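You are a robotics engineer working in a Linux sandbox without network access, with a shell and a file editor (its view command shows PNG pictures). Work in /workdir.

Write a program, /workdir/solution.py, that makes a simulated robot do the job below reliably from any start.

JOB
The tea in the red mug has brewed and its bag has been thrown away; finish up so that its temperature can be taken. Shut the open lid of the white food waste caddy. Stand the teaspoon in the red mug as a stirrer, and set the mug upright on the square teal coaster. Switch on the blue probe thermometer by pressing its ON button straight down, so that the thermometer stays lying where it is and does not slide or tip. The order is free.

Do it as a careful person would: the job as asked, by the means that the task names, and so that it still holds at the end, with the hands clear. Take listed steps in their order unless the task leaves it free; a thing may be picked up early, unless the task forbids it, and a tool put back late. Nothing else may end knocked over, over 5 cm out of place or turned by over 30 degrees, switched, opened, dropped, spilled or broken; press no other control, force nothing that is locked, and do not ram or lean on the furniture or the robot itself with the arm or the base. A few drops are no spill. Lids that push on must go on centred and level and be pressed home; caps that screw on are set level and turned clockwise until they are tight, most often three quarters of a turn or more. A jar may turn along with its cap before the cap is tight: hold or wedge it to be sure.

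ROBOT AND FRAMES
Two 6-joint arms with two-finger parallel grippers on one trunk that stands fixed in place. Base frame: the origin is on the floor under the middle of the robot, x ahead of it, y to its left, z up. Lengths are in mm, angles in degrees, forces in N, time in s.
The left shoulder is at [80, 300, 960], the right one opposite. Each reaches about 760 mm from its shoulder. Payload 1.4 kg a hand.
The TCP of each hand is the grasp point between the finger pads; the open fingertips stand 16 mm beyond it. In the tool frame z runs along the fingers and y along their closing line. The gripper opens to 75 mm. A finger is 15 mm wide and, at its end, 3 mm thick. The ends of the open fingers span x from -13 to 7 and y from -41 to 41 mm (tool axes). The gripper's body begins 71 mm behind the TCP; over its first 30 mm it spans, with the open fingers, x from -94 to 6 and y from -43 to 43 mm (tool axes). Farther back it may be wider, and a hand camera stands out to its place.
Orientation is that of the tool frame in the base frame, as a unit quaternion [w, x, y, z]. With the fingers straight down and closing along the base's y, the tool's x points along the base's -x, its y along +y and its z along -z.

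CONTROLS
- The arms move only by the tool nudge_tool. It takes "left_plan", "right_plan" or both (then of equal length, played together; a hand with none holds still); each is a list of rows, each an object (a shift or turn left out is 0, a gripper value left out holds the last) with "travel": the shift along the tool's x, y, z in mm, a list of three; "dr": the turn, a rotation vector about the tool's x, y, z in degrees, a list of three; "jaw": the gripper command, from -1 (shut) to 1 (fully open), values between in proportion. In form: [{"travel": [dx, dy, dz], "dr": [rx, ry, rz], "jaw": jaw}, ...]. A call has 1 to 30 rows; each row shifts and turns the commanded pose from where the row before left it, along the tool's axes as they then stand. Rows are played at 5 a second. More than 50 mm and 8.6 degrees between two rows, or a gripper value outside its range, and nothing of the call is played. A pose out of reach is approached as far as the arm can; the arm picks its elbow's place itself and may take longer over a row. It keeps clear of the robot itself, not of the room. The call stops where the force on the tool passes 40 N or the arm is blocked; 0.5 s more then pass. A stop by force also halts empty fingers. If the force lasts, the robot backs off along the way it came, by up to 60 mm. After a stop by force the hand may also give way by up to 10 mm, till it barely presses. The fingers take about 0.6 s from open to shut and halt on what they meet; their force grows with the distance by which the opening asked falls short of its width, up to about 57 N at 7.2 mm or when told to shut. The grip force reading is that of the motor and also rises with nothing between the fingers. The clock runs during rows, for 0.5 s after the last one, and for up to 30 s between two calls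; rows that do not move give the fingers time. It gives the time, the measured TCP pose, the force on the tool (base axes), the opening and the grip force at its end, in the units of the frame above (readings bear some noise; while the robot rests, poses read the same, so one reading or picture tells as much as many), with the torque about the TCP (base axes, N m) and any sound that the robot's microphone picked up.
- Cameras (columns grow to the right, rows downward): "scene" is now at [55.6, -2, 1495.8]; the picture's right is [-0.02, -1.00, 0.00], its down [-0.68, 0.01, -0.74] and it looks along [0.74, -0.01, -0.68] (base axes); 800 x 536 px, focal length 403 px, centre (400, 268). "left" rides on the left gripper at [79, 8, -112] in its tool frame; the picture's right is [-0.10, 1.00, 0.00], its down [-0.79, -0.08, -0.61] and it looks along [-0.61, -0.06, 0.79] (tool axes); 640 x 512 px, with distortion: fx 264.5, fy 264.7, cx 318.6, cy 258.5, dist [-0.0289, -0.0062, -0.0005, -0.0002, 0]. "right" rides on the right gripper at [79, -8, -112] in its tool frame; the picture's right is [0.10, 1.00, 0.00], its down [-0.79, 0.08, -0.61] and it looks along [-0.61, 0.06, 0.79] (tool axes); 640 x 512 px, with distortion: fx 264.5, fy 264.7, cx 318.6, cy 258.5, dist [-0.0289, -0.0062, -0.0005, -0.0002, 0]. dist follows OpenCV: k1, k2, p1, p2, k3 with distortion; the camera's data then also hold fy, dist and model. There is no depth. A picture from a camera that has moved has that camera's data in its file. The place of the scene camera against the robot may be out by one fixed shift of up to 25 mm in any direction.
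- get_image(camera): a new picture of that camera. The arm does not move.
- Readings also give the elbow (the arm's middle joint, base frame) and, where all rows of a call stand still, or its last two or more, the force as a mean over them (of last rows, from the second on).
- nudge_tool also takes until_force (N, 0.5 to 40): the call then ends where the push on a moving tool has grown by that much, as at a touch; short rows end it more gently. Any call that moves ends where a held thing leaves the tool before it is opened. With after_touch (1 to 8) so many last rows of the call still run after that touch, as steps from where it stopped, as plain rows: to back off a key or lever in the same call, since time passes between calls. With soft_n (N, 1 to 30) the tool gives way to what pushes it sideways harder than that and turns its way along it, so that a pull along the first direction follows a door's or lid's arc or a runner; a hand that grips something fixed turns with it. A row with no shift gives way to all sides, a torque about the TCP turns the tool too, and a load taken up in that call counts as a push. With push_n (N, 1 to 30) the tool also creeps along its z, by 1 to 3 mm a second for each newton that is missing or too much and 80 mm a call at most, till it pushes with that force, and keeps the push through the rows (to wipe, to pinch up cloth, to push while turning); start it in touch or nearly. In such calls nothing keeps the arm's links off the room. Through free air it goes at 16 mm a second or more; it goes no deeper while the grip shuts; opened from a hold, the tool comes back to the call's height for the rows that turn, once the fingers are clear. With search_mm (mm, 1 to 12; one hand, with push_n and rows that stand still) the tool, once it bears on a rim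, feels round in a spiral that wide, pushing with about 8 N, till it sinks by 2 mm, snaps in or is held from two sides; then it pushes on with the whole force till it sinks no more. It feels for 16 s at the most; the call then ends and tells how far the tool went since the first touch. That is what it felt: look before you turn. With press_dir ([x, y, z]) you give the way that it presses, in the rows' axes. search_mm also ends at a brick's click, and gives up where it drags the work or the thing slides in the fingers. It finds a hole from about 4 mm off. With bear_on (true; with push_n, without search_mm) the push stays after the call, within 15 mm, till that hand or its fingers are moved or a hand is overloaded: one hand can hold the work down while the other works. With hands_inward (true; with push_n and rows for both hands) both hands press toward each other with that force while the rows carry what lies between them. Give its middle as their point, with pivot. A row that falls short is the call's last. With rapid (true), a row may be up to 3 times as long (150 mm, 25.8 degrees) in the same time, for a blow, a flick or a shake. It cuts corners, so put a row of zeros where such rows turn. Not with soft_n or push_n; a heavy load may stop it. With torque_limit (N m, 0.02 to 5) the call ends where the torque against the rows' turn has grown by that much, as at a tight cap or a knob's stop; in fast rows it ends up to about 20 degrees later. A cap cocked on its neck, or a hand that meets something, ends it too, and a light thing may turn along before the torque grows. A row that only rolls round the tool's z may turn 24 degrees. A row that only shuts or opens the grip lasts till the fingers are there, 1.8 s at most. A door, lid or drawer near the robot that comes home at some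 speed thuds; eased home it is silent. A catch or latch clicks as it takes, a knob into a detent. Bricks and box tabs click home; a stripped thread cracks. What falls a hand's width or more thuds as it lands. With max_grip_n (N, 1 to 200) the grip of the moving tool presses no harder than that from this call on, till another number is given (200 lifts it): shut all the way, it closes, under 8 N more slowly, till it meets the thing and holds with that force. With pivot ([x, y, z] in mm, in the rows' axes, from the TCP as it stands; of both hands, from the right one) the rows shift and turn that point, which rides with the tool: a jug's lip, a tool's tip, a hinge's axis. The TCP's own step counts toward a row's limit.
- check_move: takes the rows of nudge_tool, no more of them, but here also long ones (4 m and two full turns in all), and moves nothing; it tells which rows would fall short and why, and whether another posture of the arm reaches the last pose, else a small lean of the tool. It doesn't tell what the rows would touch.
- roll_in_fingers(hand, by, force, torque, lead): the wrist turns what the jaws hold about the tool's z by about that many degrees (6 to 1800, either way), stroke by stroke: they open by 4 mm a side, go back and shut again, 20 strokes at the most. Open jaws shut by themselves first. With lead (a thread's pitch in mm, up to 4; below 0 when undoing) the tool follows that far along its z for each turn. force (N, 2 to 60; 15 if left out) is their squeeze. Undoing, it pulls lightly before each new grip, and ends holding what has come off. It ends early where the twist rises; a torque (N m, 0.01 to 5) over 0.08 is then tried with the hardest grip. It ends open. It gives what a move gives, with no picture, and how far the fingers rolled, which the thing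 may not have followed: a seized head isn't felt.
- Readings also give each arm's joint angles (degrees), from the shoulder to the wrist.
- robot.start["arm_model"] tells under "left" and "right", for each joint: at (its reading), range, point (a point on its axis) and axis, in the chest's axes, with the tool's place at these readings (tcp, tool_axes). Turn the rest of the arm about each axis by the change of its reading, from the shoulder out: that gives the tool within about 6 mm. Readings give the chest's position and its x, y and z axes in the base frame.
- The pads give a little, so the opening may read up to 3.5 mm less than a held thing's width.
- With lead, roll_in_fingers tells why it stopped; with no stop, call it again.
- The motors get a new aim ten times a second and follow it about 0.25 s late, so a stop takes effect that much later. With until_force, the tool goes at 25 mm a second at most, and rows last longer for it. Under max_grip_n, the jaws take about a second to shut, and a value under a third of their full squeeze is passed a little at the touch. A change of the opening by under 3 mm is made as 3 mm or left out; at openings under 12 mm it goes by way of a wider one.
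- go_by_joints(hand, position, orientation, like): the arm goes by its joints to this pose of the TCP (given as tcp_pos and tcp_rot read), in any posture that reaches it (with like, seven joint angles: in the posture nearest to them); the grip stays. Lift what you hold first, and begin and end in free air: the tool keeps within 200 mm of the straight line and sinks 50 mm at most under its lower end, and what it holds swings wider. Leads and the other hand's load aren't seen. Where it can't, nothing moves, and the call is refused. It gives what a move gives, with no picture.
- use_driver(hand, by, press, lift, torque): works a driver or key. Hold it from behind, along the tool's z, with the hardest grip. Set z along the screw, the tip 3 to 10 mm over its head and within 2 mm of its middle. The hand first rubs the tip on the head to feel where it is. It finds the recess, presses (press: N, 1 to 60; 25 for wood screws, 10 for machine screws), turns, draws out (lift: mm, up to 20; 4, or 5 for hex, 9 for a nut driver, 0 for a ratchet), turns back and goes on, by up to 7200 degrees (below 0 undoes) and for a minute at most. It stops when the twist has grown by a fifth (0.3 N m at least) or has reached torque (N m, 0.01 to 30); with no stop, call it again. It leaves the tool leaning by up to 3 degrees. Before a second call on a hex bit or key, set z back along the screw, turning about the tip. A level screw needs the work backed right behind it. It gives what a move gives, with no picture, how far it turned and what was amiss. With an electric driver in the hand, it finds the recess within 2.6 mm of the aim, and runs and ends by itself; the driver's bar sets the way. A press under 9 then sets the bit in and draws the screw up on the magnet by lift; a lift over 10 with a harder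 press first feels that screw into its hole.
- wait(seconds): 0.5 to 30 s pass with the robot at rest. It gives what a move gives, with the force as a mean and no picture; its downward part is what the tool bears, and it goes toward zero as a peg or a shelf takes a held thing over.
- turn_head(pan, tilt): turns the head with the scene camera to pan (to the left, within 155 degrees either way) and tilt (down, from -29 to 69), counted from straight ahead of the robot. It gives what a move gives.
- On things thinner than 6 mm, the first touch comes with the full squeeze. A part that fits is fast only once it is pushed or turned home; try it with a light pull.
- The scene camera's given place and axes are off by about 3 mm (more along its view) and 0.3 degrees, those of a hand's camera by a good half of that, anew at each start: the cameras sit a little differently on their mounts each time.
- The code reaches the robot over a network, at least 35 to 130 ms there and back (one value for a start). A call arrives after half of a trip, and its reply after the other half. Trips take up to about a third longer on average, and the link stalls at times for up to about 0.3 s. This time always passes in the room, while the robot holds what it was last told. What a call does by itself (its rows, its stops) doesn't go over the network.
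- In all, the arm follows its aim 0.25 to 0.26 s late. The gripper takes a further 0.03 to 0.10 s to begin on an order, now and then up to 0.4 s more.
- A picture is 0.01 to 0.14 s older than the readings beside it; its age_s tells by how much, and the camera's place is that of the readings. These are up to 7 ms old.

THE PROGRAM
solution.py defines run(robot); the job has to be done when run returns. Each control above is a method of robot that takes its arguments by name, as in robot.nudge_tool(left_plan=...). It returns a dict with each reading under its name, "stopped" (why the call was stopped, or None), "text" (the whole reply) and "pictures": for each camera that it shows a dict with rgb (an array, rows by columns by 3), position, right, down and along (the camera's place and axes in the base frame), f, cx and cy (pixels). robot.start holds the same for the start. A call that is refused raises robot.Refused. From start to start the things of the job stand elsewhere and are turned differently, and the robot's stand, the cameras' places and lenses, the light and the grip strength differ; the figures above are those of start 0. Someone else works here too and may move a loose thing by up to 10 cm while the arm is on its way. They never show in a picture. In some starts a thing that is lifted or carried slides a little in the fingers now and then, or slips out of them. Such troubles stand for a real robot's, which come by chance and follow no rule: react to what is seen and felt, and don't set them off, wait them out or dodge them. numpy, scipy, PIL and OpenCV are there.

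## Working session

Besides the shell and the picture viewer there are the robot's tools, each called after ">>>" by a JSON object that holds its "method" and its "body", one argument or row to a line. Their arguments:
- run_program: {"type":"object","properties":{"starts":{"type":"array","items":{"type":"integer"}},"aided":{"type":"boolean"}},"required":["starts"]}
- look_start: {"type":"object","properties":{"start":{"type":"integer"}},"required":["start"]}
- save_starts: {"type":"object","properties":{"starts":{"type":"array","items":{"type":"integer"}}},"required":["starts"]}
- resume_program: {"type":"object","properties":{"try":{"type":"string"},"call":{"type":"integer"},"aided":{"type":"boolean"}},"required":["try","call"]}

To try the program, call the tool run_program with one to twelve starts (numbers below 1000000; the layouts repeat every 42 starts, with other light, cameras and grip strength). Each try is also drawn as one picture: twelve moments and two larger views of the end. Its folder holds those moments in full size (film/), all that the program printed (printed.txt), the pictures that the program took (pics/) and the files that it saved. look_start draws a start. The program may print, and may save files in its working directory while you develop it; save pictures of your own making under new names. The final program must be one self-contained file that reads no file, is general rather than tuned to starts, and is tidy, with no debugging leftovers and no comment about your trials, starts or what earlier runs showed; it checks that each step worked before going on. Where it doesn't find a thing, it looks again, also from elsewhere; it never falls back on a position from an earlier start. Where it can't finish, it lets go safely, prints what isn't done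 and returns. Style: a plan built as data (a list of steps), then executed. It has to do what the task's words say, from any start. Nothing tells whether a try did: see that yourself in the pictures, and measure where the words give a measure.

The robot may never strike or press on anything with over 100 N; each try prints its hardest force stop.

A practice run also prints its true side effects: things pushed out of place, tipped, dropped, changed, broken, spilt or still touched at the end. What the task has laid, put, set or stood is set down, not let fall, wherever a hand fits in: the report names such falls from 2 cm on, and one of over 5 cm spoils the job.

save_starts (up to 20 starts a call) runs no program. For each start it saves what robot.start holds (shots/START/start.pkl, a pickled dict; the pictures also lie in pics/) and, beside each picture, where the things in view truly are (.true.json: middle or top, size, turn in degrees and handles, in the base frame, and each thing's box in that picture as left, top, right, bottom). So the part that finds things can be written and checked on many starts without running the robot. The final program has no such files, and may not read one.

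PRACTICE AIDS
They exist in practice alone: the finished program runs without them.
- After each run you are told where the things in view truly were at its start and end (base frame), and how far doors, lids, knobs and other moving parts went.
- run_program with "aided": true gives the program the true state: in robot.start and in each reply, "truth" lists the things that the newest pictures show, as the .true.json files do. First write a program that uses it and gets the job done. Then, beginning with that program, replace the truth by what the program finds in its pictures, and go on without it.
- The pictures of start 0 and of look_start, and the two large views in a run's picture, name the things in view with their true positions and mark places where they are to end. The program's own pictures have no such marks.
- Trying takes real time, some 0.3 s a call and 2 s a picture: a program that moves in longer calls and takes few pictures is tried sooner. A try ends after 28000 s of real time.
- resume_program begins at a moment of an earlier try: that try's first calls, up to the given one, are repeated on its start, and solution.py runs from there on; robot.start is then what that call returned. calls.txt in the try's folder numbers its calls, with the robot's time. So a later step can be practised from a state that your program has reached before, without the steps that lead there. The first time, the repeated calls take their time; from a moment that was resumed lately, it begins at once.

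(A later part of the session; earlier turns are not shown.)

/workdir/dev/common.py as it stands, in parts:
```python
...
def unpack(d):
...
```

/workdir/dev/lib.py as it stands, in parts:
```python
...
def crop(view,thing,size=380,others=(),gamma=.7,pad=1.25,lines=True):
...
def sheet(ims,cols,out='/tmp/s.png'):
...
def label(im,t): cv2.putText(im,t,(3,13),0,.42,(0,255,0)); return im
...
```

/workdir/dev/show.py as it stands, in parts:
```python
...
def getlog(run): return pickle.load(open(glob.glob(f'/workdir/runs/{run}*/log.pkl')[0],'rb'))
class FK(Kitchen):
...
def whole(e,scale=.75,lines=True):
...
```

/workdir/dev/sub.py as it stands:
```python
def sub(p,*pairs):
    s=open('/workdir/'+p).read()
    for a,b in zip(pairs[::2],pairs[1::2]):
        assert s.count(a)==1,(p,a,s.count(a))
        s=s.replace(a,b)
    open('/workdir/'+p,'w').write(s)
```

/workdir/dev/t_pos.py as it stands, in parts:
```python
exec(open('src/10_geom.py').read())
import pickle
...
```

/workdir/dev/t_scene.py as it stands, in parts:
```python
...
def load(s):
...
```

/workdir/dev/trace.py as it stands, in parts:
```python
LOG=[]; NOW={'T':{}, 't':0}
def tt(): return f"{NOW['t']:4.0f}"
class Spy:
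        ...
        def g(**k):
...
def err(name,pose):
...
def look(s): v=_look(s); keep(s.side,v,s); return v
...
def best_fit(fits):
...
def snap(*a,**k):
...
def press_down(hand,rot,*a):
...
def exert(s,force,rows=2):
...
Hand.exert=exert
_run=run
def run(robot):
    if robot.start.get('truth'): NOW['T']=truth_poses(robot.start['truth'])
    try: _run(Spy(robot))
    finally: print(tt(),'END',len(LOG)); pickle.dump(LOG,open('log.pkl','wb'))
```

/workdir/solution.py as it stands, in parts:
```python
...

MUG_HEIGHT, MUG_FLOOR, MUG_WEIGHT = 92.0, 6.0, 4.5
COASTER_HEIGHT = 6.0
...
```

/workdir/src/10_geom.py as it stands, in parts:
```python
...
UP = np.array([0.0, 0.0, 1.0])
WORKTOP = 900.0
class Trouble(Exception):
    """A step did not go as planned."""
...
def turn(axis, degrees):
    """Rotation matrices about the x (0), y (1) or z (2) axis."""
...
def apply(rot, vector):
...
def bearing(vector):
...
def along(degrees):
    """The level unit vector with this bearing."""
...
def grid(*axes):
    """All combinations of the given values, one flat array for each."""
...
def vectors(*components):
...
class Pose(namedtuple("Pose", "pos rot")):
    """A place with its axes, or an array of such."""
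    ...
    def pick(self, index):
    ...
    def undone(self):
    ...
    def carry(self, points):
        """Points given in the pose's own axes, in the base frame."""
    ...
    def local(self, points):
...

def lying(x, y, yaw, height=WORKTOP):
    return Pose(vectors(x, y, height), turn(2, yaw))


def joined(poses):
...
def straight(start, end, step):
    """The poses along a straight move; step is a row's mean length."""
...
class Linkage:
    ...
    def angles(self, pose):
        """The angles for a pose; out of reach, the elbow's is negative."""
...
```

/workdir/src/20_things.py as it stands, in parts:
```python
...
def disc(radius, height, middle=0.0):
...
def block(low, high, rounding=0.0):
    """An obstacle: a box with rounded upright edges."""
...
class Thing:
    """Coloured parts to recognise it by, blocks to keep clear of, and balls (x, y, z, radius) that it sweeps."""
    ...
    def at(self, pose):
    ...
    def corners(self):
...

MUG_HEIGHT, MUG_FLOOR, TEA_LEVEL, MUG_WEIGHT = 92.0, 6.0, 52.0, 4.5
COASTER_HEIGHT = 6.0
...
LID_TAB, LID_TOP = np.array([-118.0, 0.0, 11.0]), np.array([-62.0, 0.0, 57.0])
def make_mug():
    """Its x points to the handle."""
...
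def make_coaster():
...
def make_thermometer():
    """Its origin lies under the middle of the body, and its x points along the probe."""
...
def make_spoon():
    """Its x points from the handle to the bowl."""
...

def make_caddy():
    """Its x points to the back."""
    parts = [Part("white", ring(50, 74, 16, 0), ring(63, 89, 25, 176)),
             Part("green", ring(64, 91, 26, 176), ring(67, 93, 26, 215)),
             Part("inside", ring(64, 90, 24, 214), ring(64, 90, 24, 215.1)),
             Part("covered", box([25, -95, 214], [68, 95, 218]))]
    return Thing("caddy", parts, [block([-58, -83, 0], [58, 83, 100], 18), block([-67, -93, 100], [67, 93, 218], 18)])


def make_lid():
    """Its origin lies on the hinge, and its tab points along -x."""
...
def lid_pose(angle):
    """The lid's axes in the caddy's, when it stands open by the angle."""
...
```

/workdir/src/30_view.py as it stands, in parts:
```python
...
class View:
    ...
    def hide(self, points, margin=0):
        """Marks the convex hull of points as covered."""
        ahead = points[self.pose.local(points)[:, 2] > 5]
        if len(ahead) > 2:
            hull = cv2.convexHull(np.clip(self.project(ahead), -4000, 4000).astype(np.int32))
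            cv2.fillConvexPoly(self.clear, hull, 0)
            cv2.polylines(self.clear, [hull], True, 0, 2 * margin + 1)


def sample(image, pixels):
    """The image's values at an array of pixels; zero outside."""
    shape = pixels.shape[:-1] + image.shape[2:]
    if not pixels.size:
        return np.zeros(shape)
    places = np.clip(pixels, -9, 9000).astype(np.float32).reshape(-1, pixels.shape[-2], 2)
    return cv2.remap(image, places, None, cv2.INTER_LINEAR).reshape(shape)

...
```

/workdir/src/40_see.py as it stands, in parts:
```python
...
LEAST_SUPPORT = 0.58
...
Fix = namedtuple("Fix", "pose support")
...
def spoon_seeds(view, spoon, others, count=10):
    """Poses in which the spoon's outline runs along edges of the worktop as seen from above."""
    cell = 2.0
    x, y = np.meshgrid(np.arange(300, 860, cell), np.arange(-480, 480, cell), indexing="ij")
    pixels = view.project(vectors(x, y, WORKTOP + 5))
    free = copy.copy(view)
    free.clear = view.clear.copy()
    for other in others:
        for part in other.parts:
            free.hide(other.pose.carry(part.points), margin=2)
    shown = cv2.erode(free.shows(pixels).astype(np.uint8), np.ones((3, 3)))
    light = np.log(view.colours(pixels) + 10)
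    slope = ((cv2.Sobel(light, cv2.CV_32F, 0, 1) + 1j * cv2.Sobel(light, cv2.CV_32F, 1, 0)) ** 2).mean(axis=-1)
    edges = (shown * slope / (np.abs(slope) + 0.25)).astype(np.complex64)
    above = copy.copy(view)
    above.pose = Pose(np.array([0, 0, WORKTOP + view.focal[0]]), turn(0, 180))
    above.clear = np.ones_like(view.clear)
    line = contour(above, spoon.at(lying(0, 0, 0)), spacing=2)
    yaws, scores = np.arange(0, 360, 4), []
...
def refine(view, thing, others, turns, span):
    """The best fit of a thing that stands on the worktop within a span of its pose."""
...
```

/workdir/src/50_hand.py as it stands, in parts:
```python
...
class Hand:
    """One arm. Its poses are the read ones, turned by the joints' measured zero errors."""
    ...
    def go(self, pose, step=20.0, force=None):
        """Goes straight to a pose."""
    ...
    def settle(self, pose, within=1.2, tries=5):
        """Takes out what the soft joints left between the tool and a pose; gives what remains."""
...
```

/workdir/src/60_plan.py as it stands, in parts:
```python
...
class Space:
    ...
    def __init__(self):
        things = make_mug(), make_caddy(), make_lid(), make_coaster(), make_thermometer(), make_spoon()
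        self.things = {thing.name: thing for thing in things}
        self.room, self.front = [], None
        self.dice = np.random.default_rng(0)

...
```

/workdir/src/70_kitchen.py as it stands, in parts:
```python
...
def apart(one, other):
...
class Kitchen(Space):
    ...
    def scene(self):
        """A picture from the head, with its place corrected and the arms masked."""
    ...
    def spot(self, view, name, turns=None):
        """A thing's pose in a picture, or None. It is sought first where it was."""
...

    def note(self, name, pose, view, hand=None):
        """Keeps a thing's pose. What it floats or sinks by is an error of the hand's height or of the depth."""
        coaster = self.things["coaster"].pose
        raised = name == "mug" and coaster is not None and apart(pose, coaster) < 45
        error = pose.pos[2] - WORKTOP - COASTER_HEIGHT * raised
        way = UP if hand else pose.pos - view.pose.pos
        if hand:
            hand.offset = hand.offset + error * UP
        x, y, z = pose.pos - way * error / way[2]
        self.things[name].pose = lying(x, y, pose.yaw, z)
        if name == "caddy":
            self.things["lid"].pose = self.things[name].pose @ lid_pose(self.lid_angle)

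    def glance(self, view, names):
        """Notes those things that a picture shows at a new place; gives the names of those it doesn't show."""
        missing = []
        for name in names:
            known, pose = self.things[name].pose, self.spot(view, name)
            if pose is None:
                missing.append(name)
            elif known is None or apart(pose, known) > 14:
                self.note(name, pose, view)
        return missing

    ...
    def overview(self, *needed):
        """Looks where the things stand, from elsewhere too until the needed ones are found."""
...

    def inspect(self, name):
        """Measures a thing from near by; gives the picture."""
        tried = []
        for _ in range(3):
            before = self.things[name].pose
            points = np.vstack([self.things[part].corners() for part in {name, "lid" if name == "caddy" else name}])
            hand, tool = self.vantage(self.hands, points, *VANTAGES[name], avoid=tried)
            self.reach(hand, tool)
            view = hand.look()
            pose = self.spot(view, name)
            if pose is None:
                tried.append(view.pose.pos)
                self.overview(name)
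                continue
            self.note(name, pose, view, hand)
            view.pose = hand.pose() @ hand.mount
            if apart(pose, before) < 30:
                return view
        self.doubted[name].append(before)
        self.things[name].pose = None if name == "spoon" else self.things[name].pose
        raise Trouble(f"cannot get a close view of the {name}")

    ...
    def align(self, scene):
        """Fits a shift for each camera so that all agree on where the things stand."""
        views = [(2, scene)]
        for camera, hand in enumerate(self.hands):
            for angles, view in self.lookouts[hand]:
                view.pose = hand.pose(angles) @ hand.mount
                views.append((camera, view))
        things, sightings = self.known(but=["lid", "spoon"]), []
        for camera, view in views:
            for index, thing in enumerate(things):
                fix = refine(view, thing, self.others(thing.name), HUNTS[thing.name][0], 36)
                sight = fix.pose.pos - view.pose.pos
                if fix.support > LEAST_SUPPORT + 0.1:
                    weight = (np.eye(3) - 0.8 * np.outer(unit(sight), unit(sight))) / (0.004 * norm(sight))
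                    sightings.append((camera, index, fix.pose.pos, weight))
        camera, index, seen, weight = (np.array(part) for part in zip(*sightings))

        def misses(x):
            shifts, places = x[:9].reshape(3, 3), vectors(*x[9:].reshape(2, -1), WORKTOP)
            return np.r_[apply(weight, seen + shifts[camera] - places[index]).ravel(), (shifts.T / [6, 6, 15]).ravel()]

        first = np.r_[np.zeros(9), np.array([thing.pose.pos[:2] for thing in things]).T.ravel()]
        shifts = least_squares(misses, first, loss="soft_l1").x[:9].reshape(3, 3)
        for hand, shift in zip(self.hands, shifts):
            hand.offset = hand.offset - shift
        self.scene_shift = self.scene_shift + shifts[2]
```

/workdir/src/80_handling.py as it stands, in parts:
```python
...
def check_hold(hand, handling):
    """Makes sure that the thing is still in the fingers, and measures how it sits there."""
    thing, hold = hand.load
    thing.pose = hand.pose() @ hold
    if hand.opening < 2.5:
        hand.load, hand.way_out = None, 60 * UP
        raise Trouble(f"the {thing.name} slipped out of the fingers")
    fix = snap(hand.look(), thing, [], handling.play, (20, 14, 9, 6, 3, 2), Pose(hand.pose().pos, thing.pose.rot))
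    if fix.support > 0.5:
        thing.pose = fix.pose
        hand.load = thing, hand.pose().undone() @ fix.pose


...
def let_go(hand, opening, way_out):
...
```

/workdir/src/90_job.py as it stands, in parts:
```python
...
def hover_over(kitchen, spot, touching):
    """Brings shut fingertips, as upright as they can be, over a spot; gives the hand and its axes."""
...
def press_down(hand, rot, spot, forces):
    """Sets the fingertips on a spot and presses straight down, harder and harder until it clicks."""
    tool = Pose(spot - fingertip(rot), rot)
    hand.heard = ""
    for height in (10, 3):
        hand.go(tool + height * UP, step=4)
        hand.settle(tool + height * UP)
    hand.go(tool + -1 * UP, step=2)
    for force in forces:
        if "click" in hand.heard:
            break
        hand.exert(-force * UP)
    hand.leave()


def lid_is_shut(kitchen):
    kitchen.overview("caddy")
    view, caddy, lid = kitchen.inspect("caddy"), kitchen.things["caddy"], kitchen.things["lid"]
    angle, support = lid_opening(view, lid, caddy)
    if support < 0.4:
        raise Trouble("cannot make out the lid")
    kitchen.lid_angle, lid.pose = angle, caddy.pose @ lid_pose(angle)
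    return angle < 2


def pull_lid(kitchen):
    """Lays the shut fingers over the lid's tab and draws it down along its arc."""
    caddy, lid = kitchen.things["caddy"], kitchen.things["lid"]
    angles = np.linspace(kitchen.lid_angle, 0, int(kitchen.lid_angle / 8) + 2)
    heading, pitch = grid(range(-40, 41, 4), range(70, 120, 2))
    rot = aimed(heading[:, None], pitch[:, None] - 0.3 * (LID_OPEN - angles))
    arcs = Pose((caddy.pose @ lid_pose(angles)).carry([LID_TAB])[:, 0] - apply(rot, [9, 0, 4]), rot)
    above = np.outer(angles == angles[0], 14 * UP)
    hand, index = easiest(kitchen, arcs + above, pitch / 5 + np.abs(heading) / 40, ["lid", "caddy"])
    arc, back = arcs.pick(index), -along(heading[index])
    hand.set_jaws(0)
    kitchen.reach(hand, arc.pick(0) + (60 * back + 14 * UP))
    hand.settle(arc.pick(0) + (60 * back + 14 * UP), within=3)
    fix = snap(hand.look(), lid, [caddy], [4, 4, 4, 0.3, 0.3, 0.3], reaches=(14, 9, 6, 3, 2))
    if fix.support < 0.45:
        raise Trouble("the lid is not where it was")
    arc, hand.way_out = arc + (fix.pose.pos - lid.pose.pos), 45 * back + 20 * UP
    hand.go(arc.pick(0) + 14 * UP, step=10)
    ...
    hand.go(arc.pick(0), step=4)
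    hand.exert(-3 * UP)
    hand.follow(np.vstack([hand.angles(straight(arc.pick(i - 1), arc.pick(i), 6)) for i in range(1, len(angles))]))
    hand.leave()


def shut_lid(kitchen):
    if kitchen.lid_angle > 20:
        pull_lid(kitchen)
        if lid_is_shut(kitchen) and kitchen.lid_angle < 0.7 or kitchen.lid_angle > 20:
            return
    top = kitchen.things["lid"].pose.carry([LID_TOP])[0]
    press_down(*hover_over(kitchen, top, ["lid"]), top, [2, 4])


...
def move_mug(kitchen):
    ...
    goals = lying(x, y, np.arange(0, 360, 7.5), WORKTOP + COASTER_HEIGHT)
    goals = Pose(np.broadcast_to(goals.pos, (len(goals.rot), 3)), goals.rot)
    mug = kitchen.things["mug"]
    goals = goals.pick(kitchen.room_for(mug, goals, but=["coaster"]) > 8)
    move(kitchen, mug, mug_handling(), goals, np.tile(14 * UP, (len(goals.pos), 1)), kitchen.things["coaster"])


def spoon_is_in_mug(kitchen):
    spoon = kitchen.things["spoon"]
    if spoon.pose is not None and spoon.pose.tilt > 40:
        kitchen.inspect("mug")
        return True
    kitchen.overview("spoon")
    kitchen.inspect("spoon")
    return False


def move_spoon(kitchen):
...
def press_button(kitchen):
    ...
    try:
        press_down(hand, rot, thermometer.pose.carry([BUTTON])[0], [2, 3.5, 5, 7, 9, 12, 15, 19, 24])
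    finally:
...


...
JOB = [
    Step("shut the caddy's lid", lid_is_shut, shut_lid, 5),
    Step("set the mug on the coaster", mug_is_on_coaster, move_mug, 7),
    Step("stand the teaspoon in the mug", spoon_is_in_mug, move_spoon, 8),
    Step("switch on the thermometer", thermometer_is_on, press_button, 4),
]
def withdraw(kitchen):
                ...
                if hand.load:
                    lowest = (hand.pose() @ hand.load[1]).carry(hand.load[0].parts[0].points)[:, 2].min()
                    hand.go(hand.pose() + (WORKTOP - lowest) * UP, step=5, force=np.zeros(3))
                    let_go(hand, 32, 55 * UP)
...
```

```bash
cd /workdir && python3 - <<'E'
exec(open('/workdir/dev/sub.py').read())
sub('src/10_geom.py',
'''def lying(x, y, yaw, height=WORKTOP):
    return Pose(vectors(x, y, height), turn(2, yaw))
''','''def lying(x, y, yaw, height=WORKTOP):
    return Pose(vectors(x, y, height, yaw)[..., :3], turn(2, yaw))
''')
sub('src/20_things.py',
'''def make_caddy():''','''def make_stirrer():
    """The room over a mug in which the handle of a spoon may lean."""
    return Thing("stirrer", [], [block([-52, -52, MUG_HEIGHT], [52, 52, 140], 52)])


def make_caddy():''')
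sub('src/60_plan.py',
'''        things = make_mug(), make_caddy(), make_lid(), make_coaster(), make_thermometer(), make_spoon()
        self.things = {thing.name: thing for thing in things}
''','''        makers = make_mug, make_caddy, make_lid, make_coaster, make_thermometer, make_spoon, make_stirrer
        self.things = {thing.name: thing for thing in (make() for make in makers)}
''')
sub('src/70_kitchen.py',
'''    def inspect(self, name):
        """Measures a thing from near by; gives the picture."""
        tried = []
''','''    def inspect(self, name, avoid=()):
        """Measures a thing from near by, away from the places to avoid; gives the picture."""
        tried = list(avoid)
''',
'''        self.doubted[name].append(before)
        self.things[name].pose = None if name == "spoon" else self.things[name].pose
''','''        self.doubted[name].append(before)
''',
'''        camera, index, seen, weight = (np.array(part) for part in zip(*sightings))
''','''        if not sightings:
            raise Trouble("the cameras see nothing to agree on")
        camera, index, seen, weight = (np.array(part) for part in zip(*sightings))
''')
sub('src/80_handling.py',
'''    fix = snap(hand.look(), thing, [], handling.play, (20, 14, 9, 6, 3, 2), Pose(hand.pose().pos, thing.pose.rot))
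    if fix.support > 0.5:
''','''    view, fits = hand.look(), []
    for swing, slide in zip(*grid((0, -12, 12, -24, 24), (0, -10, 10))):
        guess = thing.at(hand.pose() @ Pose(vectors(slide, 0, 0), turn(1, swing)) @ hold)
        fits.append(snap(view, guess, [], handling.play, (20, 14, 9, 6, 3, 2), Pose(hand.pose().pos, guess.pose.rot)))
        if fits[0].support > 0.7:
            break
    fix = best_fit([Fix(fits[0].pose, fits[0].support + 0.08)] + fits)
    if fix.support > LEAST_SUPPORT:
''')
sub('src/90_job.py',
"    return angle < 2\n","    return angle < 1.5\n",
'''    if kitchen.lid_angle > 20:
        pull_lid(kitchen)
        if lid_is_shut(kitchen) and kitchen.lid_angle < 0.7 or kitchen.lid_angle > 20:
            return
    top = kitchen.things["lid"].pose.carry([LID_TOP])[0]
    press_down(*hover_over(kitchen, top, ["lid"]), top, [2, 4])
''','''    if kitchen.lid_angle > 12:
        pull_lid(kitchen)
    else:
        top = kitchen.things["lid"].pose.carry([LID_TOP])[0]
        press_down(*hover_over(kitchen, top, ["lid"]), top, [2, 4, 7])
''',
'''    goals = Pose(np.broadcast_to(goals.pos, (len(goals.rot), 3)), goals.rot)
    mug = kitchen.things["mug"]
''','''    mug, kitchen.things["stirrer"].pose = kitchen.things["mug"], None
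''',
'''def spoon_is_in_mug(kitchen):
    spoon = kitchen.things["spoon"]
    if spoon.pose is not None and spoon.pose.tilt > 40:
        kitchen.inspect("mug")
        return True
    kitchen.overview("spoon")
''','''def stirrer_is_seen(kitchen):
    """Whether the head, or a hand from one of two places, sees the spoon's handle stand in the mug."""
    kitchen.overview("mug")
    places = []
    for near in (False, True, True):
        view = kitchen.inspect("mug", avoid=places) if near else kitchen.scene()
        pose = kitchen.spot(view, "mug")
        if pose is not None and stirrer_area(view, pose) > 15:
            return True
        places.append(view.pose.pos)
    return False


def spoon_is_in_mug(kitchen):
    spoon, stirrer = kitchen.things["spoon"], kitchen.things["stirrer"]
    if spoon.pose is None or spoon.pose.tilt > 40 or kitchen.setbacks > 2:
        spoon.pose, stirrer.pose = None, kitchen.things["mug"].pose
        if stirrer_is_seen(kitchen):
            return True
    kitchen.overview("spoon")
''',
'''    kitchen.inspect("spoon")
    return False
''','''    kitchen.inspect("spoon")
    stirrer.pose = None
    return False
''',
'''                    lowest = (hand.pose() @ hand.load[1]).carry(hand.load[0].parts[0].points)[:, 2].min()
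''','''                    lowest = hand.load[0].at(hand.pose() @ hand.load[1]).corners()[:, 2].min()
''')
s=open('dev/trace.py').read()
s=s.replace("_run=run\n",'''_sa=stirrer_area
def stirrer_area(*a):
    r=_sa(*a); print(tt(),f"  #{len(LOG)-1} stirrer {r}"); return r
DEEP=True
def probe(hand,what):
    if not DEEP: return
    hand.robot.get_image(camera=hand.side)
    if hand.load:
        P=hand.pose()@hand.load[1]; print(tt(),'    ',what,P.pos,err(hand.load[0].name,P),'w',hand.opening)
def set_down(hand, place, entry, grasp):
    thing, hold = hand.load
    tool = place @ hold.undone()
    if DEEP: print('     goal',place.pos)
    hand.go(tool + entry, step=6)
    hand.settle(tool + entry, within=2, tries=3); probe(hand,'above')
    hand.go(tool + -2 * UP, step=5); probe(hand,'down')
    hand.exert(np.zeros(3), rows=4); probe(hand,'eased')
    let_go(hand, grasp.opening, apply(place.rot, grasp.way_out) + 0.4 * entry)
    if DEEP: hand.robot.get_image(camera=hand.side); print('     left',np.round(NOW['T'].get(thing.name,0),1))
_fo=Hand.follow
def follow(s,path,*a,**k):
    if DEEP and _s._getframe(1).f_code.co_name=='pull_lid':
        o=''
        for i in range(0,len(path),4):
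            _fo(s,path[i:i+4]); s.robot.get_image(camera=s.side); o+=f" {NOW['T'].get('lid')}"
        print('    lid',o)
    else: _fo(s,path,*a,**k)
Hand.follow=follow
_pb=press_button
def press_button(K):
    _pb(K); K.inspect('thermometer')
JOB[-1]=JOB[-1]._replace(action=press_button)
_run=run
''')
open('dev/trace.py','w').write(s)
E
./build.sh src/*.py dev/common.py dev/trace.py && python3 -c "import solution"
```

```text
(no output)
```

>>> {"method": "run_program", "body": {
  "starts": [3],
  "aided": true
}}

```text
start 3: the program ran to its end; ended at 342 s after 205 calls; force stops 0; side effects: none; picture: runs/014_start3/film.png
truly, at the start (base frame, mm): caddy lid middle [708.0, 250.0, 1155.0], turned to 75.0 degrees (shut 0.0, open 75.0); probe thermometer button middle [439.0, -166.0, 918.0], slid to -0.0 (shut 0.0, open 3.0); teaspoon middle [488.0, 111.0, 905.0], turned -42.0 degrees; mug middle [661.0, -84.0, 946.0], turned 162.0 degrees; coaster middle [650.0, -289.0, 903.0], turned 14.0 degrees; probe thermometer middle [476.0, -250.0, 908.0], turned -66.0 degrees; cleaning cloth middle [521.0, 565.0, 906.0], its own corners [[493.0, 692.0, 904.0], [458.0, 456.0, 904.0], [461.0, 455.0, 906.0], [495.0, 689.0, 906.0]], 56% lying open; food waste caddy middle [660.0, 250.0, 1008.0], turned -90.0 degrees; dishwasher door middle [430.0, 500.0, 520.0], turned to -0.0 degrees (shut 0.0, open 88.0); end cupboard door middle [409.0, -87.0, 511.0], turned to 0.0 degrees (shut 0.0, open 105.0)
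truly, at the end (base frame, mm): caddy lid middle [659.0, 250.0, 1145.0], turned to -0.0 degrees (shut 0.0, open 75.0); probe thermometer button middle [440.0, -166.0, 918.0], slid to -0.0 (shut 0.0, open 3.0); teaspoon middle [678.0, -288.0, 977.0], turned -179.0 degrees; mug middle [642.0, -274.0, 952.0], turned 120.0 degrees; coaster middle [651.0, -289.0, 903.0], turned 14.0 degrees; probe thermometer middle [476.0, -250.0, 908.0], turned -67.0 degrees; cleaning cloth middle [521.0, 565.0, 906.0], its own corners [[493.0, 692.0, 904.0], [458.0, 456.0, 904.0], [461.0, 455.0, 906.0], [495.0, 689.0, 906.0]], 56% lying open; food waste caddy middle [660.0, 250.0, 1008.0], turned -90.0 degrees
truly, parts that move: caddy lid turns from 0 (shut) to 75 (open) degrees: 75 at the start, -0 to 75 on the way, -0 at the end; probe thermometer button slides from 0 (shut) to 3 (open) mm: -0 at the start, -0 to 2.1 on the way, -0 at the end; dishwasher door turns from 0 (shut) to 88 (open) degrees: -0 at the start, -0 to -0 on the way, -0 at the end; end cupboard door turns from 0 (shut) to 105 (open) degrees: 0 at the start, 0 to 0 on the way, 0 at the end
 2.] turn [-0. -1.  1.] z 929 err [1, 1, -2] yaw 1 tilt 1/0
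     goal [418. 210. 900.]
 200      above [418.4 208.9 929.1] err [0, 2, -1] yaw 0 tilt 0/1 w 11.4
 202      down [417.2 209.9 898.1] err [0, 2, -2] yaw -0 tilt 0/1 w 11.3
 204      eased [417.1 209.9 898. ] err [0, 2, -2] yaw -0 tilt 0/1 w 11.3
     left [417. 208.  80. 900.   0.]
 218   #33 inspect spoon l sup 0.96 dz -1 moved 1 err [-1, 2, 0] yaw -0 tilt 0/0
 218 MOVE spoon left at [-4. -0. 16.] p20 open 30 lifts True -> [458.  90. 900.] yaw 100 p20 final False
 223   #34 track spoon l sup 0.86 dz -2 moved 5 err [2, 6, 0] yaw -0 tilt 0/0
 233   #35 hold w 8.2 sup 0.72 shift [-4. -1.  1.] turn [-1.  1.  0.] z 929 err [2, 3, 0] yaw -0 tilt 1/2
 237   #36 hold w 8.2 sup 0.81 shift [ 0. -0.  0.] turn [-1. -0. -0.] z 927 err [2, 3, 3] yaw 0 tilt 1/1
     goal [458.  90. 900.]
 239      above [456.5  89.6 926.7] err [3, 5, 2] yaw 0 tilt 0/1 w 8.2
 241      down [457.8  90.1 901.6] err [2, 5, 2] yaw 0 tilt 0/0 w 8.2
 243      eased [457.8  90.  901.6] err [2, 5, 2] yaw -0 tilt 0/0 w 8.2
     left [456.  85. 100. 900.   0.]
 257   #39 inspect spoon l sup 0.97 dz 1 moved 5 err [-1, 1, 0] yaw 0 tilt 0/0
 257 MOVE spoon right at [-46.   0.  16.] p20 open 30 lifts True -> [ 667. -292.  979.] yaw -117 p70 final True
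 268   #40 track spoon r sup 0.88 dz 5 moved 4 err [1, -3, 0] yaw 0 tilt 0/0
 277   #41 hold w 11.4 sup 0.95 shift [ 1. -1. -2.] turn [-1. -1.  0.] z 923 err [2, -4, 0] yaw 1 tilt 1/1
 283   #42 hold w 11.4 sup 0.85 shift [0. 0. 0.] turn [-0.  1. -0.] z 1084 err [6, -5, 67] yaw -13 tilt 91/91
     goal [ 667.2 -292.   979. ]
 285      above [ 667.5 -292.4 1083.5] err [6, -2, 67] yaw 56 tilt 90/90 w 11.4
 290      down [ 666.  -291.1  979.1] err [6, -2, 67] yaw -84 tilt 90/90 w 11.4
 292      eased [ 666.  -291.   979.1] err [6, -2, 67] yaw -79 tilt 90/90 w 11.4
     left [ 678. -288. -179.  911.   75.]
 300   #45 stirrer 2
 306   #46 inspect mug r sup 0.83 dz -4 moved 1 err [7, -2, 0] yaw -1 tilt 0/0
 306   #46 stirrer 15
 311   #47 inspect mug r sup 0.79 dz 1 moved 7 err [6, -8, 0] yaw -0 tilt 0/0
 311   #47 stirrer 109
 321   #49 inspect thermometer r sup 0.98 dz -1 moved 2 err [3, 0, 0] yaw -0 tilt 0/0
 321 EASIEST ['thermometer', 'worktop'] right p8
 325   #50 track thermometer r sup 0.92 dz -1 moved 0 err [3, -1, 0] yaw -0 tilt 0/0
 334   heard click
 336 PRESSED right p8 -2.5
 338   #51 inspect thermometer r sup 0.98 dz 1 moved 1 err [3, -2, 0] yaw 1 tilt 0/0
The job is done.
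 342 END 52
```

```bash
cd /workdir; head -40 runs/014_start3/printed.txt; cat > /tmp/a.py <<'E'
exec(open('/workdir/dev/show.py').read().split("if __name__")[0])
ims=[]
L=getlog('014_start3')
for i,n in ((45,'mug'),(46,'mug'),(47,'mug'),(49,'thermometer'),(50,'thermometer'),(51,'thermometer')):
        e=L[i]; v=unpack(e['view']); K=FK(e); th=K.things[n]
        ims.append(label(crop(v,th,400,lines=False,pad=1.4 if n=='mug' else 1),f'{i}'))
sheet(ims,3)
E
python3 /tmp/a.py
```

```text
  30 align [ 2.8 11.6  3.9] [array([0.4, 0.3, 3.4]), array([-0.9, -1.9,  0.3])] [array([-3.1, -0.9,  0.5]), array([-0.7,  0.9,  2.3])]
  51   #13 inspect caddy r sup 0.88 dz -2 moved 1 err [1, 3, 0] yaw 2 tilt 0/0
  51   lid 74.5 sup 0.80 true 75.0
  51 EASIEST ['lid', 'caddy'] left p88
  65   #14 lid track 0.78 [-8.4 -1.1 -1.2]
  82   heard thud
    lid  65.1 51.8 31.3 19.8 9.4 2.4 -0.0 -0.0
  98   #16 inspect caddy r sup 0.84 dz -0 moved 2 err [0, 5, 0] yaw 2 tilt 0/0
  98   lid -0.8 sup 0.77 true -0.0
 111   #18 inspect coaster r sup 1.00 dz 1 moved 2 err [4, -1, 0] yaw 1 tilt 0/0
 114   #19 inspect mug r sup 0.87 dz 2 moved 1 err [6, 0, 0] yaw 0 tilt 0/0
 114 MOVE mug right at [-19.  29.  83.] p58 open 32 lifts True -> [ 654. -290.  906.] yaw 128 p58 final True
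 118   #20 track mug r sup 0.89 dz 1 moved 4 err [5, -3, 0] yaw 0 tilt 0/0
 132   #21 hold w 11.8 sup 0.82 shift [-2. -2.  6.] turn [-0.  0. -4.] z 918 err [5, -1, 2] yaw -1 tilt 1/1
 137   #22 hold w 11.8 sup 0.87 shift [ 0.  1. -0.] turn [ 3. -1. -0.] z 916 err [4, -6, 3] yaw -2 tilt 4/2
     goal [ 654.3 -290.3  906. ]
 140      above [ 654.6 -290.2  918.7] err [7, -3, 7] yaw -1 tilt 0/4 w 11.7
 141      down [ 655.7 -291.4  909.1] err [6, -2, 7] yaw -2 tilt 1/5 w 11.7
 143      eased [ 656.1 -291.7  907.6] err [7, -2, 6] yaw -1 tilt 1/5 w 11.7
     left [ 651.8 -290.9  120.   906.     0. ]
 151   #24 glance mug S sup 0.89 dz -12 moved 17 err [6, -4, 0] yaw -1 tilt 0/0
 156   #25 inspect mug r sup 0.82 dz -5 moved 4 err [8, -1, 0] yaw -1 tilt 0/0
 156   #25 mug_is_on_coaster coaster S sup 1.00 dz -0 moved 2 err [5, -1, 0] yaw 1 tilt 0/0
 167   #27 inspect spoon l sup 0.98 dz 4 moved 3 err [0, -1, 0] yaw -0 tilt 0/0
 167 MOVE spoon left at [-47.   0.  16.] p10 open 30 lifts True -> [418. 210. 900.] yaw 80 p10 final False
 177   #28 track spoon l sup 0.86 dz 0 moved 6 err [-2, 5, 0] yaw 0 tilt 0/0
 190   #29 hold w 11.4 sup 0.20 shift [0. 0. 0.] turn [0. 0. 0.] z 926 err [-2, 6, -3] yaw -1 tilt 0/0
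 198   #30 hold w 11.4 sup 0.26 shift [3. 1. 2.] turn [-0. -1.  1.] z 929 err [1, 1, -2] yaw 1 tilt 1/0
     goal [418. 210. 900.]
 200      above [418.4 208.9 929.1] err [0, 2, -1] yaw 0 tilt 0/1 w 11.4
 202      down [417.2 209.9 898.1] err [0, 2, -2] yaw -0 tilt 0/1 w 11.3
 204      eased [417.1 209.9 898. ] err [0, 2, -2] yaw -0 tilt 0/1 w 11.3
     left [417. 208.  80. 900.   0.]
 218   #33 inspect spoon l sup 0.96 dz -1 moved 1 err [-1, 2, 0] yaw -0 tilt 0/0
 218 MOVE spoon left at [-4. -0. 16.] p20 open 30 lifts True -> [458.  90. 900.] yaw 100 p20 final False
 223   #34 track spoon l sup 0.86 dz -2 moved 5 err [2, 6, 0] yaw -0 tilt 0/0
 233   #35 hold w 8.2 sup 0.72 shift [-4. -1.  1.] turn [-1.  1.  0.] z 929 err [2, 3, 0] yaw -0 tilt 1/2
 237   #36 hold w 8.2 sup 0.81 shift [ 0. -0.  0.] turn [-1. -0. -0.] z 927 err [2, 3, 3] yaw 0 tilt 1/1
     goal [458.  90. 900.]
 239      above [456.5  89.6 926.7] err [3, 5, 2] yaw 0 tilt 0/1 w 8.2
```

View /tmp/s.png

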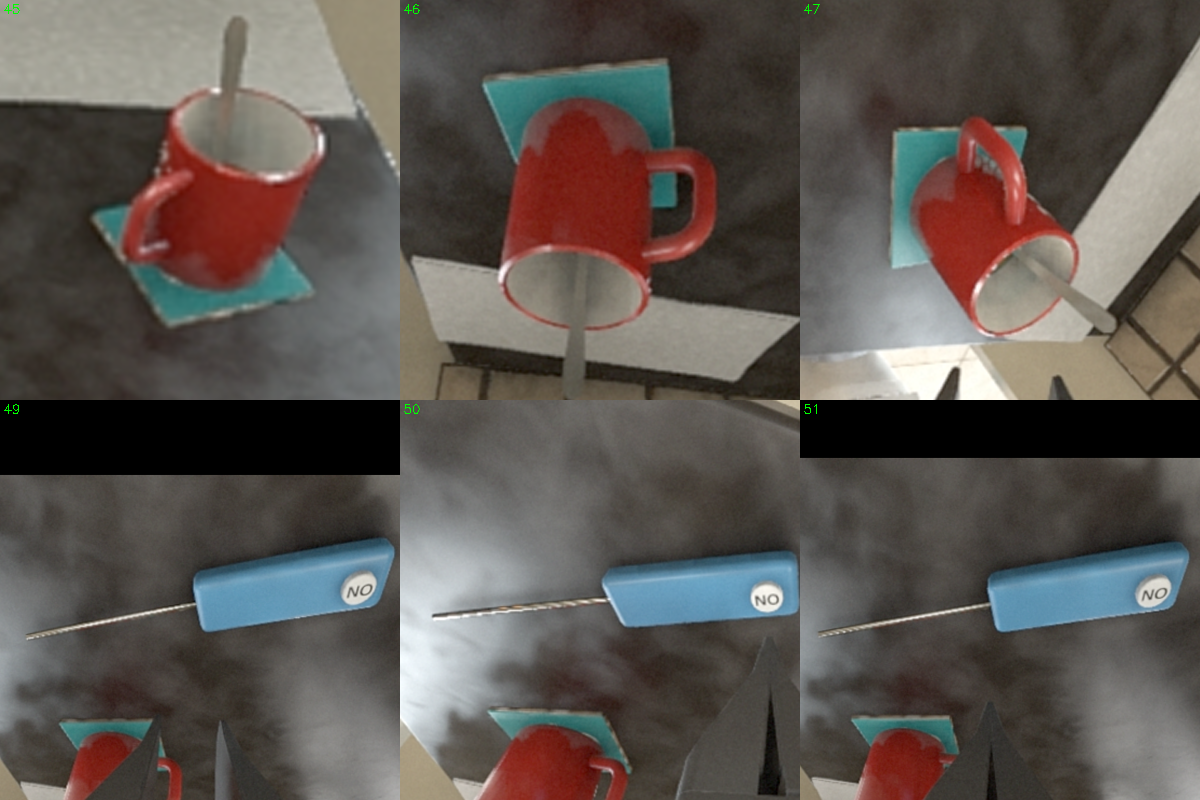

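```bash
cd /workdir && python3 - <<'E'
p='src/40_see.py'; s=open(p).read()
s=s[:s.index("def stirrer_area")]+'''def stirrer_support(view, spoon, mug):
    """How well a picture bears out a spoon that stands in the mug and leans on its rim."""
    view, fits = copy.deepcopy(view), []
    clear, view.clear = view.clear, np.ones_like(view.clear)
    view.hide(mug.carry(disc(35, MUG_HEIGHT)))
    mouth, view.clear = view.clear == 0, clear.copy()
    view.hide(mug.carry(np.vstack([disc(39, 0), disc(39, MUG_HEIGHT)])))
    view.clear[mouth] = clear[mouth]
    for heading, lean in zip(*grid(range(0, 360, 10), (10, 18, 26))):
        rot = turn(2, heading) @ turn(1, 90 + lean)
        pose = mug @ Pose(33 * along(heading) + MUG_HEIGHT * UP - rot @ [-25, 0, 4], rot)
        fits.append(snap(view, spoon.at(pose), [], [3, 3, 2, 10, 3, 4], (4, 2)))
    return best_fit(fits)
'''
open(p,'w').write(s)
E
cat > /tmp/a.py <<'E'
exec(open('/workdir/dev/show.py').read().split("if __name__")[0])
ims=[]
for run,idx in (('014_start3',(15,19,24,25,26,45,46,47,48)),('013_start3',(21,27,33,34)),('013_start19',(15,21,29,33,36,43,44,45,62,63,64)),('012_start8',(15,31,35,36,37,38,60,61,62))):
    L=getlog(run); o=''
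    for i in idx:
        e=L[i]; v=unpack(e['view']); K=FK(e); th=K.things['mug']
        f=refine(v,th,[],(0,),16); t=time.time(); g=stirrer_support(v,make_spoon(),f.pose); o+=f" {i}{e['cam'][0]}:{g.support:.2f}"
        if g.support>.45: ims.append(label(crop(v,th.at(f.pose),300,[make_spoon().at(g.pose)],lines=False,pad=1.4),f'{run} {i} {g.support:.2f}'))
    print(run,o,time.time()-t)
L=getlog('014_start3')
ims+=[cv2.resize(whole(L[i],1)[100:400,170:470],(300,300)) for i in (29,30)]
sheet(ims,6)
E
python3 /tmp/a.py
```

```text
014_start3  15s:0.33 19r:0.44 24s:0.31 25r:0.19 26s:0.32 45s:0.58 46r:0.65 47r:0.79 48s:0.59 0.2533731460571289
013_start3  21r:0.48 27r:0.14 33r:0.17 34s:0.41 0.2644953727722168
013_start19  15s:0.35 21l:0.45 29l:0.37 33s:0.31 36r:0.72 43s:0.43 44r:0.16 45s:0.46 62s:0.50 63r:0.74 64s:0.67 0.24993586540222168
012_start8  15s:0.39 31r:0.54 35s:0.46 36s:0.34 37r:0.24 38s:0.38 60s:0.39 61r:0.76 62s:0.39 0.2956249713897705
```

View /tmp/s.png

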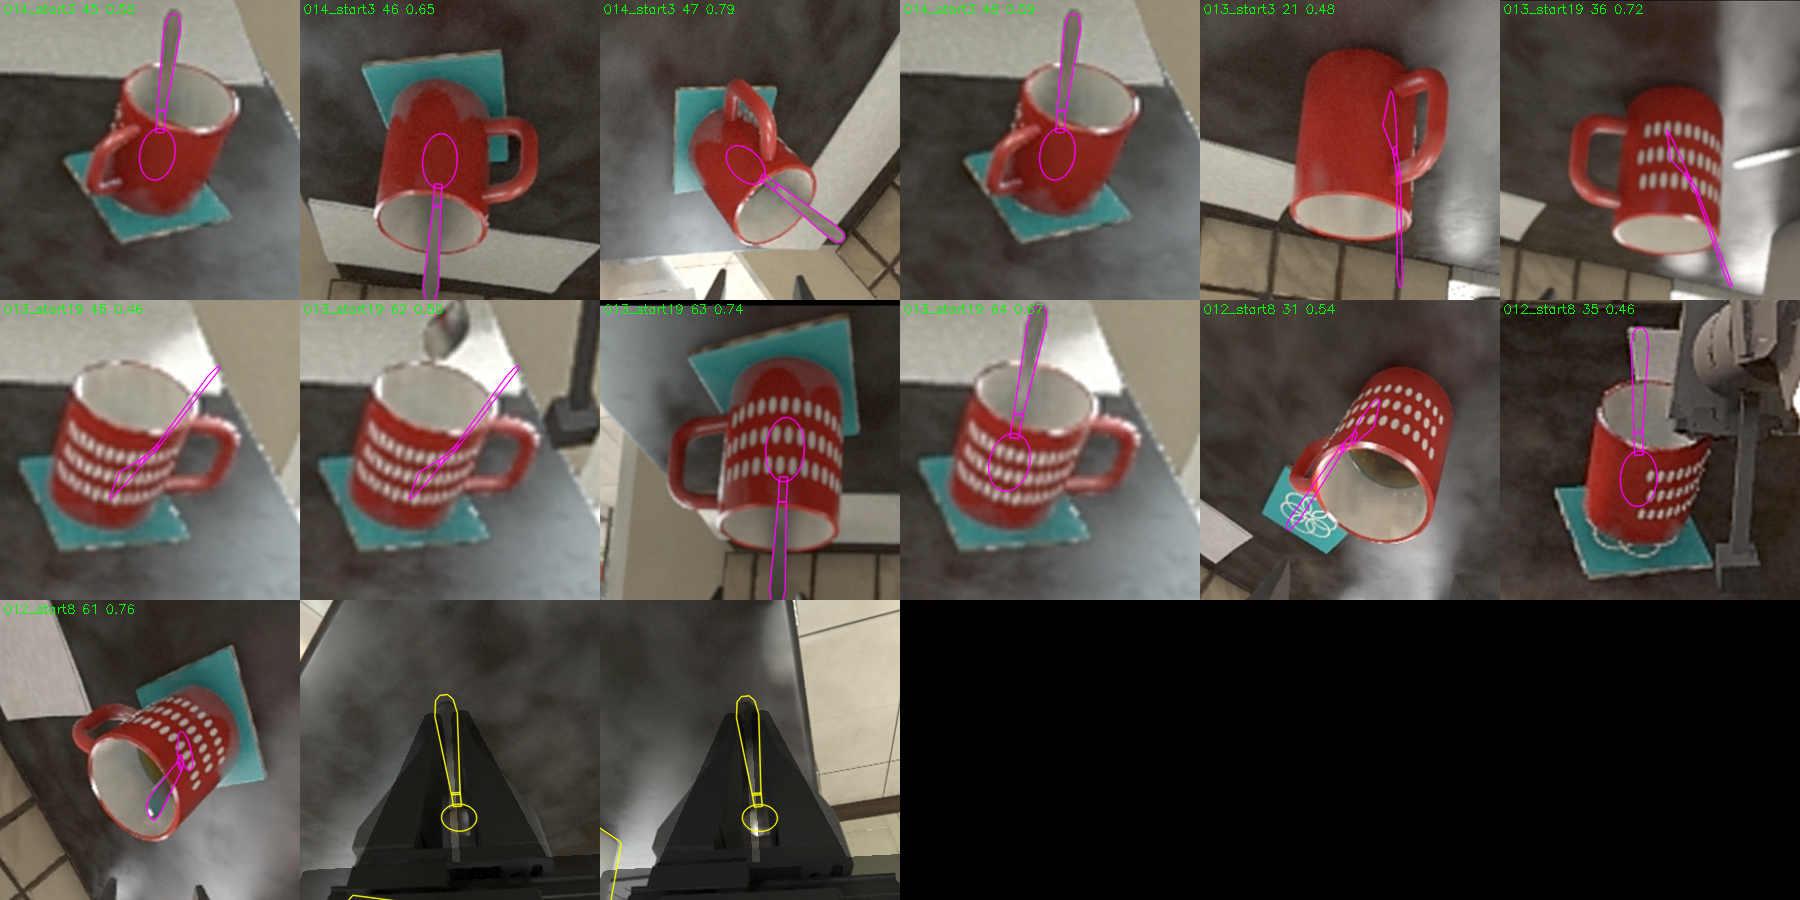

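```bash
cd /workdir && python3 - <<'E'
exec(open('/workdir/dev/sub.py').read())
p='src/40_see.py'; s=open(p).read()
s=s[:s.index("def stirrer_support")]+'''def stirrer_support(view, spoon, mug):
    """How well a picture bears out a spoon that stands in the mug with its flat side toward the camera."""
    mouth, view, fits = view.masked([mug.carry(disc(35, MUG_HEIGHT))]), copy.copy(view), []
    wall = view.masked([mug.carry(np.vstack([disc(39, 0), disc(39, MUG_HEIGHT)]))])
    view.clear = np.where(mouth.clear, wall.clear, view.clear)
    for side, aside, lean in zip(*grid((0, 180), range(-54, 55, 9), (10, 18, 26))):
        heading = bearing(mug.local(view.pose.pos)) + side + aside
        rot = turn(2, heading) @ turn(1, 90 + lean)
        pose = mug @ Pose(33 * along(heading) + MUG_HEIGHT * UP - rot @ [-25, 0, 4], rot)
        fits.append(snap(view, spoon.at(pose), [], [3, 3, 2, 3, 3, 4], (4, 2)))
    return best_fit(fits).support
'''
open(p,'w').write(s)
sub('src/40_see.py','''    free = copy.copy(view)
    free.clear = view.clear.copy()
    for other in others:
        for part in other.parts:
            free.hide(other.pose.carry(part.points), margin=2)
''','''    free = view.masked([other.pose.carry(part.points) for other in others for part in other.parts], margin=2)
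''')
sub('src/30_view.py','''            cv2.polylines(self.clear, [hull], True, 0, 2 * margin + 1)
''','''            cv2.polylines(self.clear, [hull], True, 0, 2 * margin + 1)

    def masked(self, hulls, margin=0):
        """A copy in which more is covered."""
        other = copy.copy(self)
        other.clear = self.clear.copy()
        for points in hulls:
            other.hide(points, margin)
        return other
''')
sub('src/20_things.py',"MUG_HEIGHT, MUG_FLOOR, TEA_LEVEL, MUG_WEIGHT = 92.0, 6.0, 52.0, 4.5","MUG_HEIGHT, MUG_FLOOR, MUG_WEIGHT = 92.0, 6.0, 4.5")
sub('src/90_job.py','stirrer_area(view, pose) > 15','stirrer_support(view, kitchen.things["spoon"], pose) > 0.55',
'''    for force in forces:
        if "click" in hand.heard:
            break
        hand.exert(-force * UP)
''','''    for force in forces:
        clicked = "click" in hand.heard
        hand.exert(-force * UP)
        if clicked:
            break
''',
'"""Sets the fingertips on a spot and presses straight down, harder and harder until it clicks."""',
'"""Sets the fingertips on a spot and presses straight down, harder and harder until just past a click."""',
'[2, 3.5, 5, 7, 9, 12, 15, 19, 24]','[2, 4, 6, 8, 10, 13, 16, 20, 25]',
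'''    hand.follow(np.vstack([hand.angles(straight(arc.pick(i - 1), arc.pick(i), 6)) for i in range(1, len(angles))]))
''','''    legs = [straight(arc.pick(i - 1), arc.pick(i), 6 if angles[i] > 12 else 2) for i in range(1, len(angles))]
    hand.follow(hand.angles(joined(legs)))
''')
sub('src/70_kitchen.py','''    def note(self, name, pose, view, hand=None):
        """Keeps a thing's pose. What it floats or sinks by is an error of the hand's height or of the depth."""
        coaster = self.things["coaster"].pose
        raised = name == "mug" and coaster is not None and apart(pose, coaster) < 45
        error = pose.pos[2] - WORKTOP - COASTER_HEIGHT * raised
        way = UP if hand else pose.pos - view.pose.pos
        if hand:
            hand.offset = hand.offset + error * UP
        x, y, z = pose.pos - way * error / way[2]
        self.things[name].pose = lying(x, y, pose.yaw, z)
        if name == "caddy":
            self.things["lid"].pose = self.things[name].pose @ lid_pose(self.lid_angle)
''','''    def grounded(self, name, pose, way):
        """A thing's pose, shifted along a way until it rests on what it stands on."""
        coaster = self.things["coaster"].pose
        raised = name == "mug" and coaster is not None and apart(pose, coaster) < 45
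        x, y, z = pose.pos - way * (pose.pos[2] - WORKTOP - COASTER_HEIGHT * raised) / way[2]
        return lying(x, y, pose.yaw, z)

    def note(self, name, pose, view, hand=None):
        """Keeps a thing's pose. What it floats or sinks by is an error of the hand's height or of the depth."""
        self.things[name].pose = self.grounded(name, pose, UP if hand else pose.pos - view.pose.pos)
        if hand:
            hand.offset = hand.offset + pose.pos - self.things[name].pose.pos
        if name == "caddy":
            self.things["lid"].pose = self.things[name].pose @ lid_pose(self.lid_angle)
''',
'''            elif known is None or apart(pose, known) > 14:
''','''            elif known is None or apart(self.grounded(name, pose, pose.pos - view.pose.pos), known) > 14:
''')
sub('dev/trace.py','''_sa=stirrer_area
def stirrer_area(*a):
    r=_sa(*a); print(tt(),f"  #{len(LOG)-1} stirrer {r}"); return r
DEEP=True''','''_sa=stirrer_support
def stirrer_support(*a):
    r=_sa(*a); print(tt(),f"  #{len(LOG)-1} stirrer {r:.2f}"); return r
DEEP=False''','''_pb=press_button
def press_button(K):
    _pb(K); K.inspect('thermometer')
JOB[-1]=JOB[-1]._replace(action=press_button)
''','',"print(tt(),'END',len(LOG))","print(tt(),'END',len(LOG),'cpu %.0f real %.0f'%(time.process_time(),time.time()-T0))","LOG=[];","import time; T0=time.time(); LOG=[];")
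s=open('dev/trace.py').read()
s=s[:s.index("DEEP=False")]+s[s.index("_run=run\n"):]
open('dev/trace.py','w').write(s)
E
cat > /tmp/a.py <<'E'
exec(open('/workdir/dev/show.py').read().split("if __name__")[0])
for run,idx in (('014_start3',(15,19,24,25,26,45,46,47,48)),('013_start3',(21,27,33,34)),('013_start19',(15,21,29,33,36,43,44,45,62,63,64)),('012_start8',(15,31,35,36,37,38,60,61,62))):
    L=getlog(run); o=''
    for i in idx:
        e=L[i]; v=unpack(e['view']); K=FK(e); th=K.things['mug']
        f=refine(v,th,[],(0,),16); t=time.time(); g=stirrer_support(v,make_spoon(),f.pose); o+=f" {i}{e['cam'][0]}:{g:.2f}"
    print(run,o)
E
python3 /tmp/a.py; ./build.sh src/*.py dev/common.py dev/trace.py && python3 -c "import solution"
```

```text
014_start3  15s:0.32 19r:0.30 24s:0.13 25r:0.14 26s:0.16 45s:0.64 46r:0.65 47r:0.77 48s:0.63
013_start3  21r:0.31 27r:0.14 33r:0.12 34s:0.25
013_start19  15s:0.27 21l:0.38 29l:0.35 33s:0.25 36r:0.52 43s:0.26 44r:0.12 45s:0.28 62s:0.40 63r:0.75 64s:0.65
012_start8  15s:0.28 31r:0.33 35s:0.54 36s:0.30 37r:0.20 38s:0.30 60s:0.36 61r:0.77 62s:0.58
```

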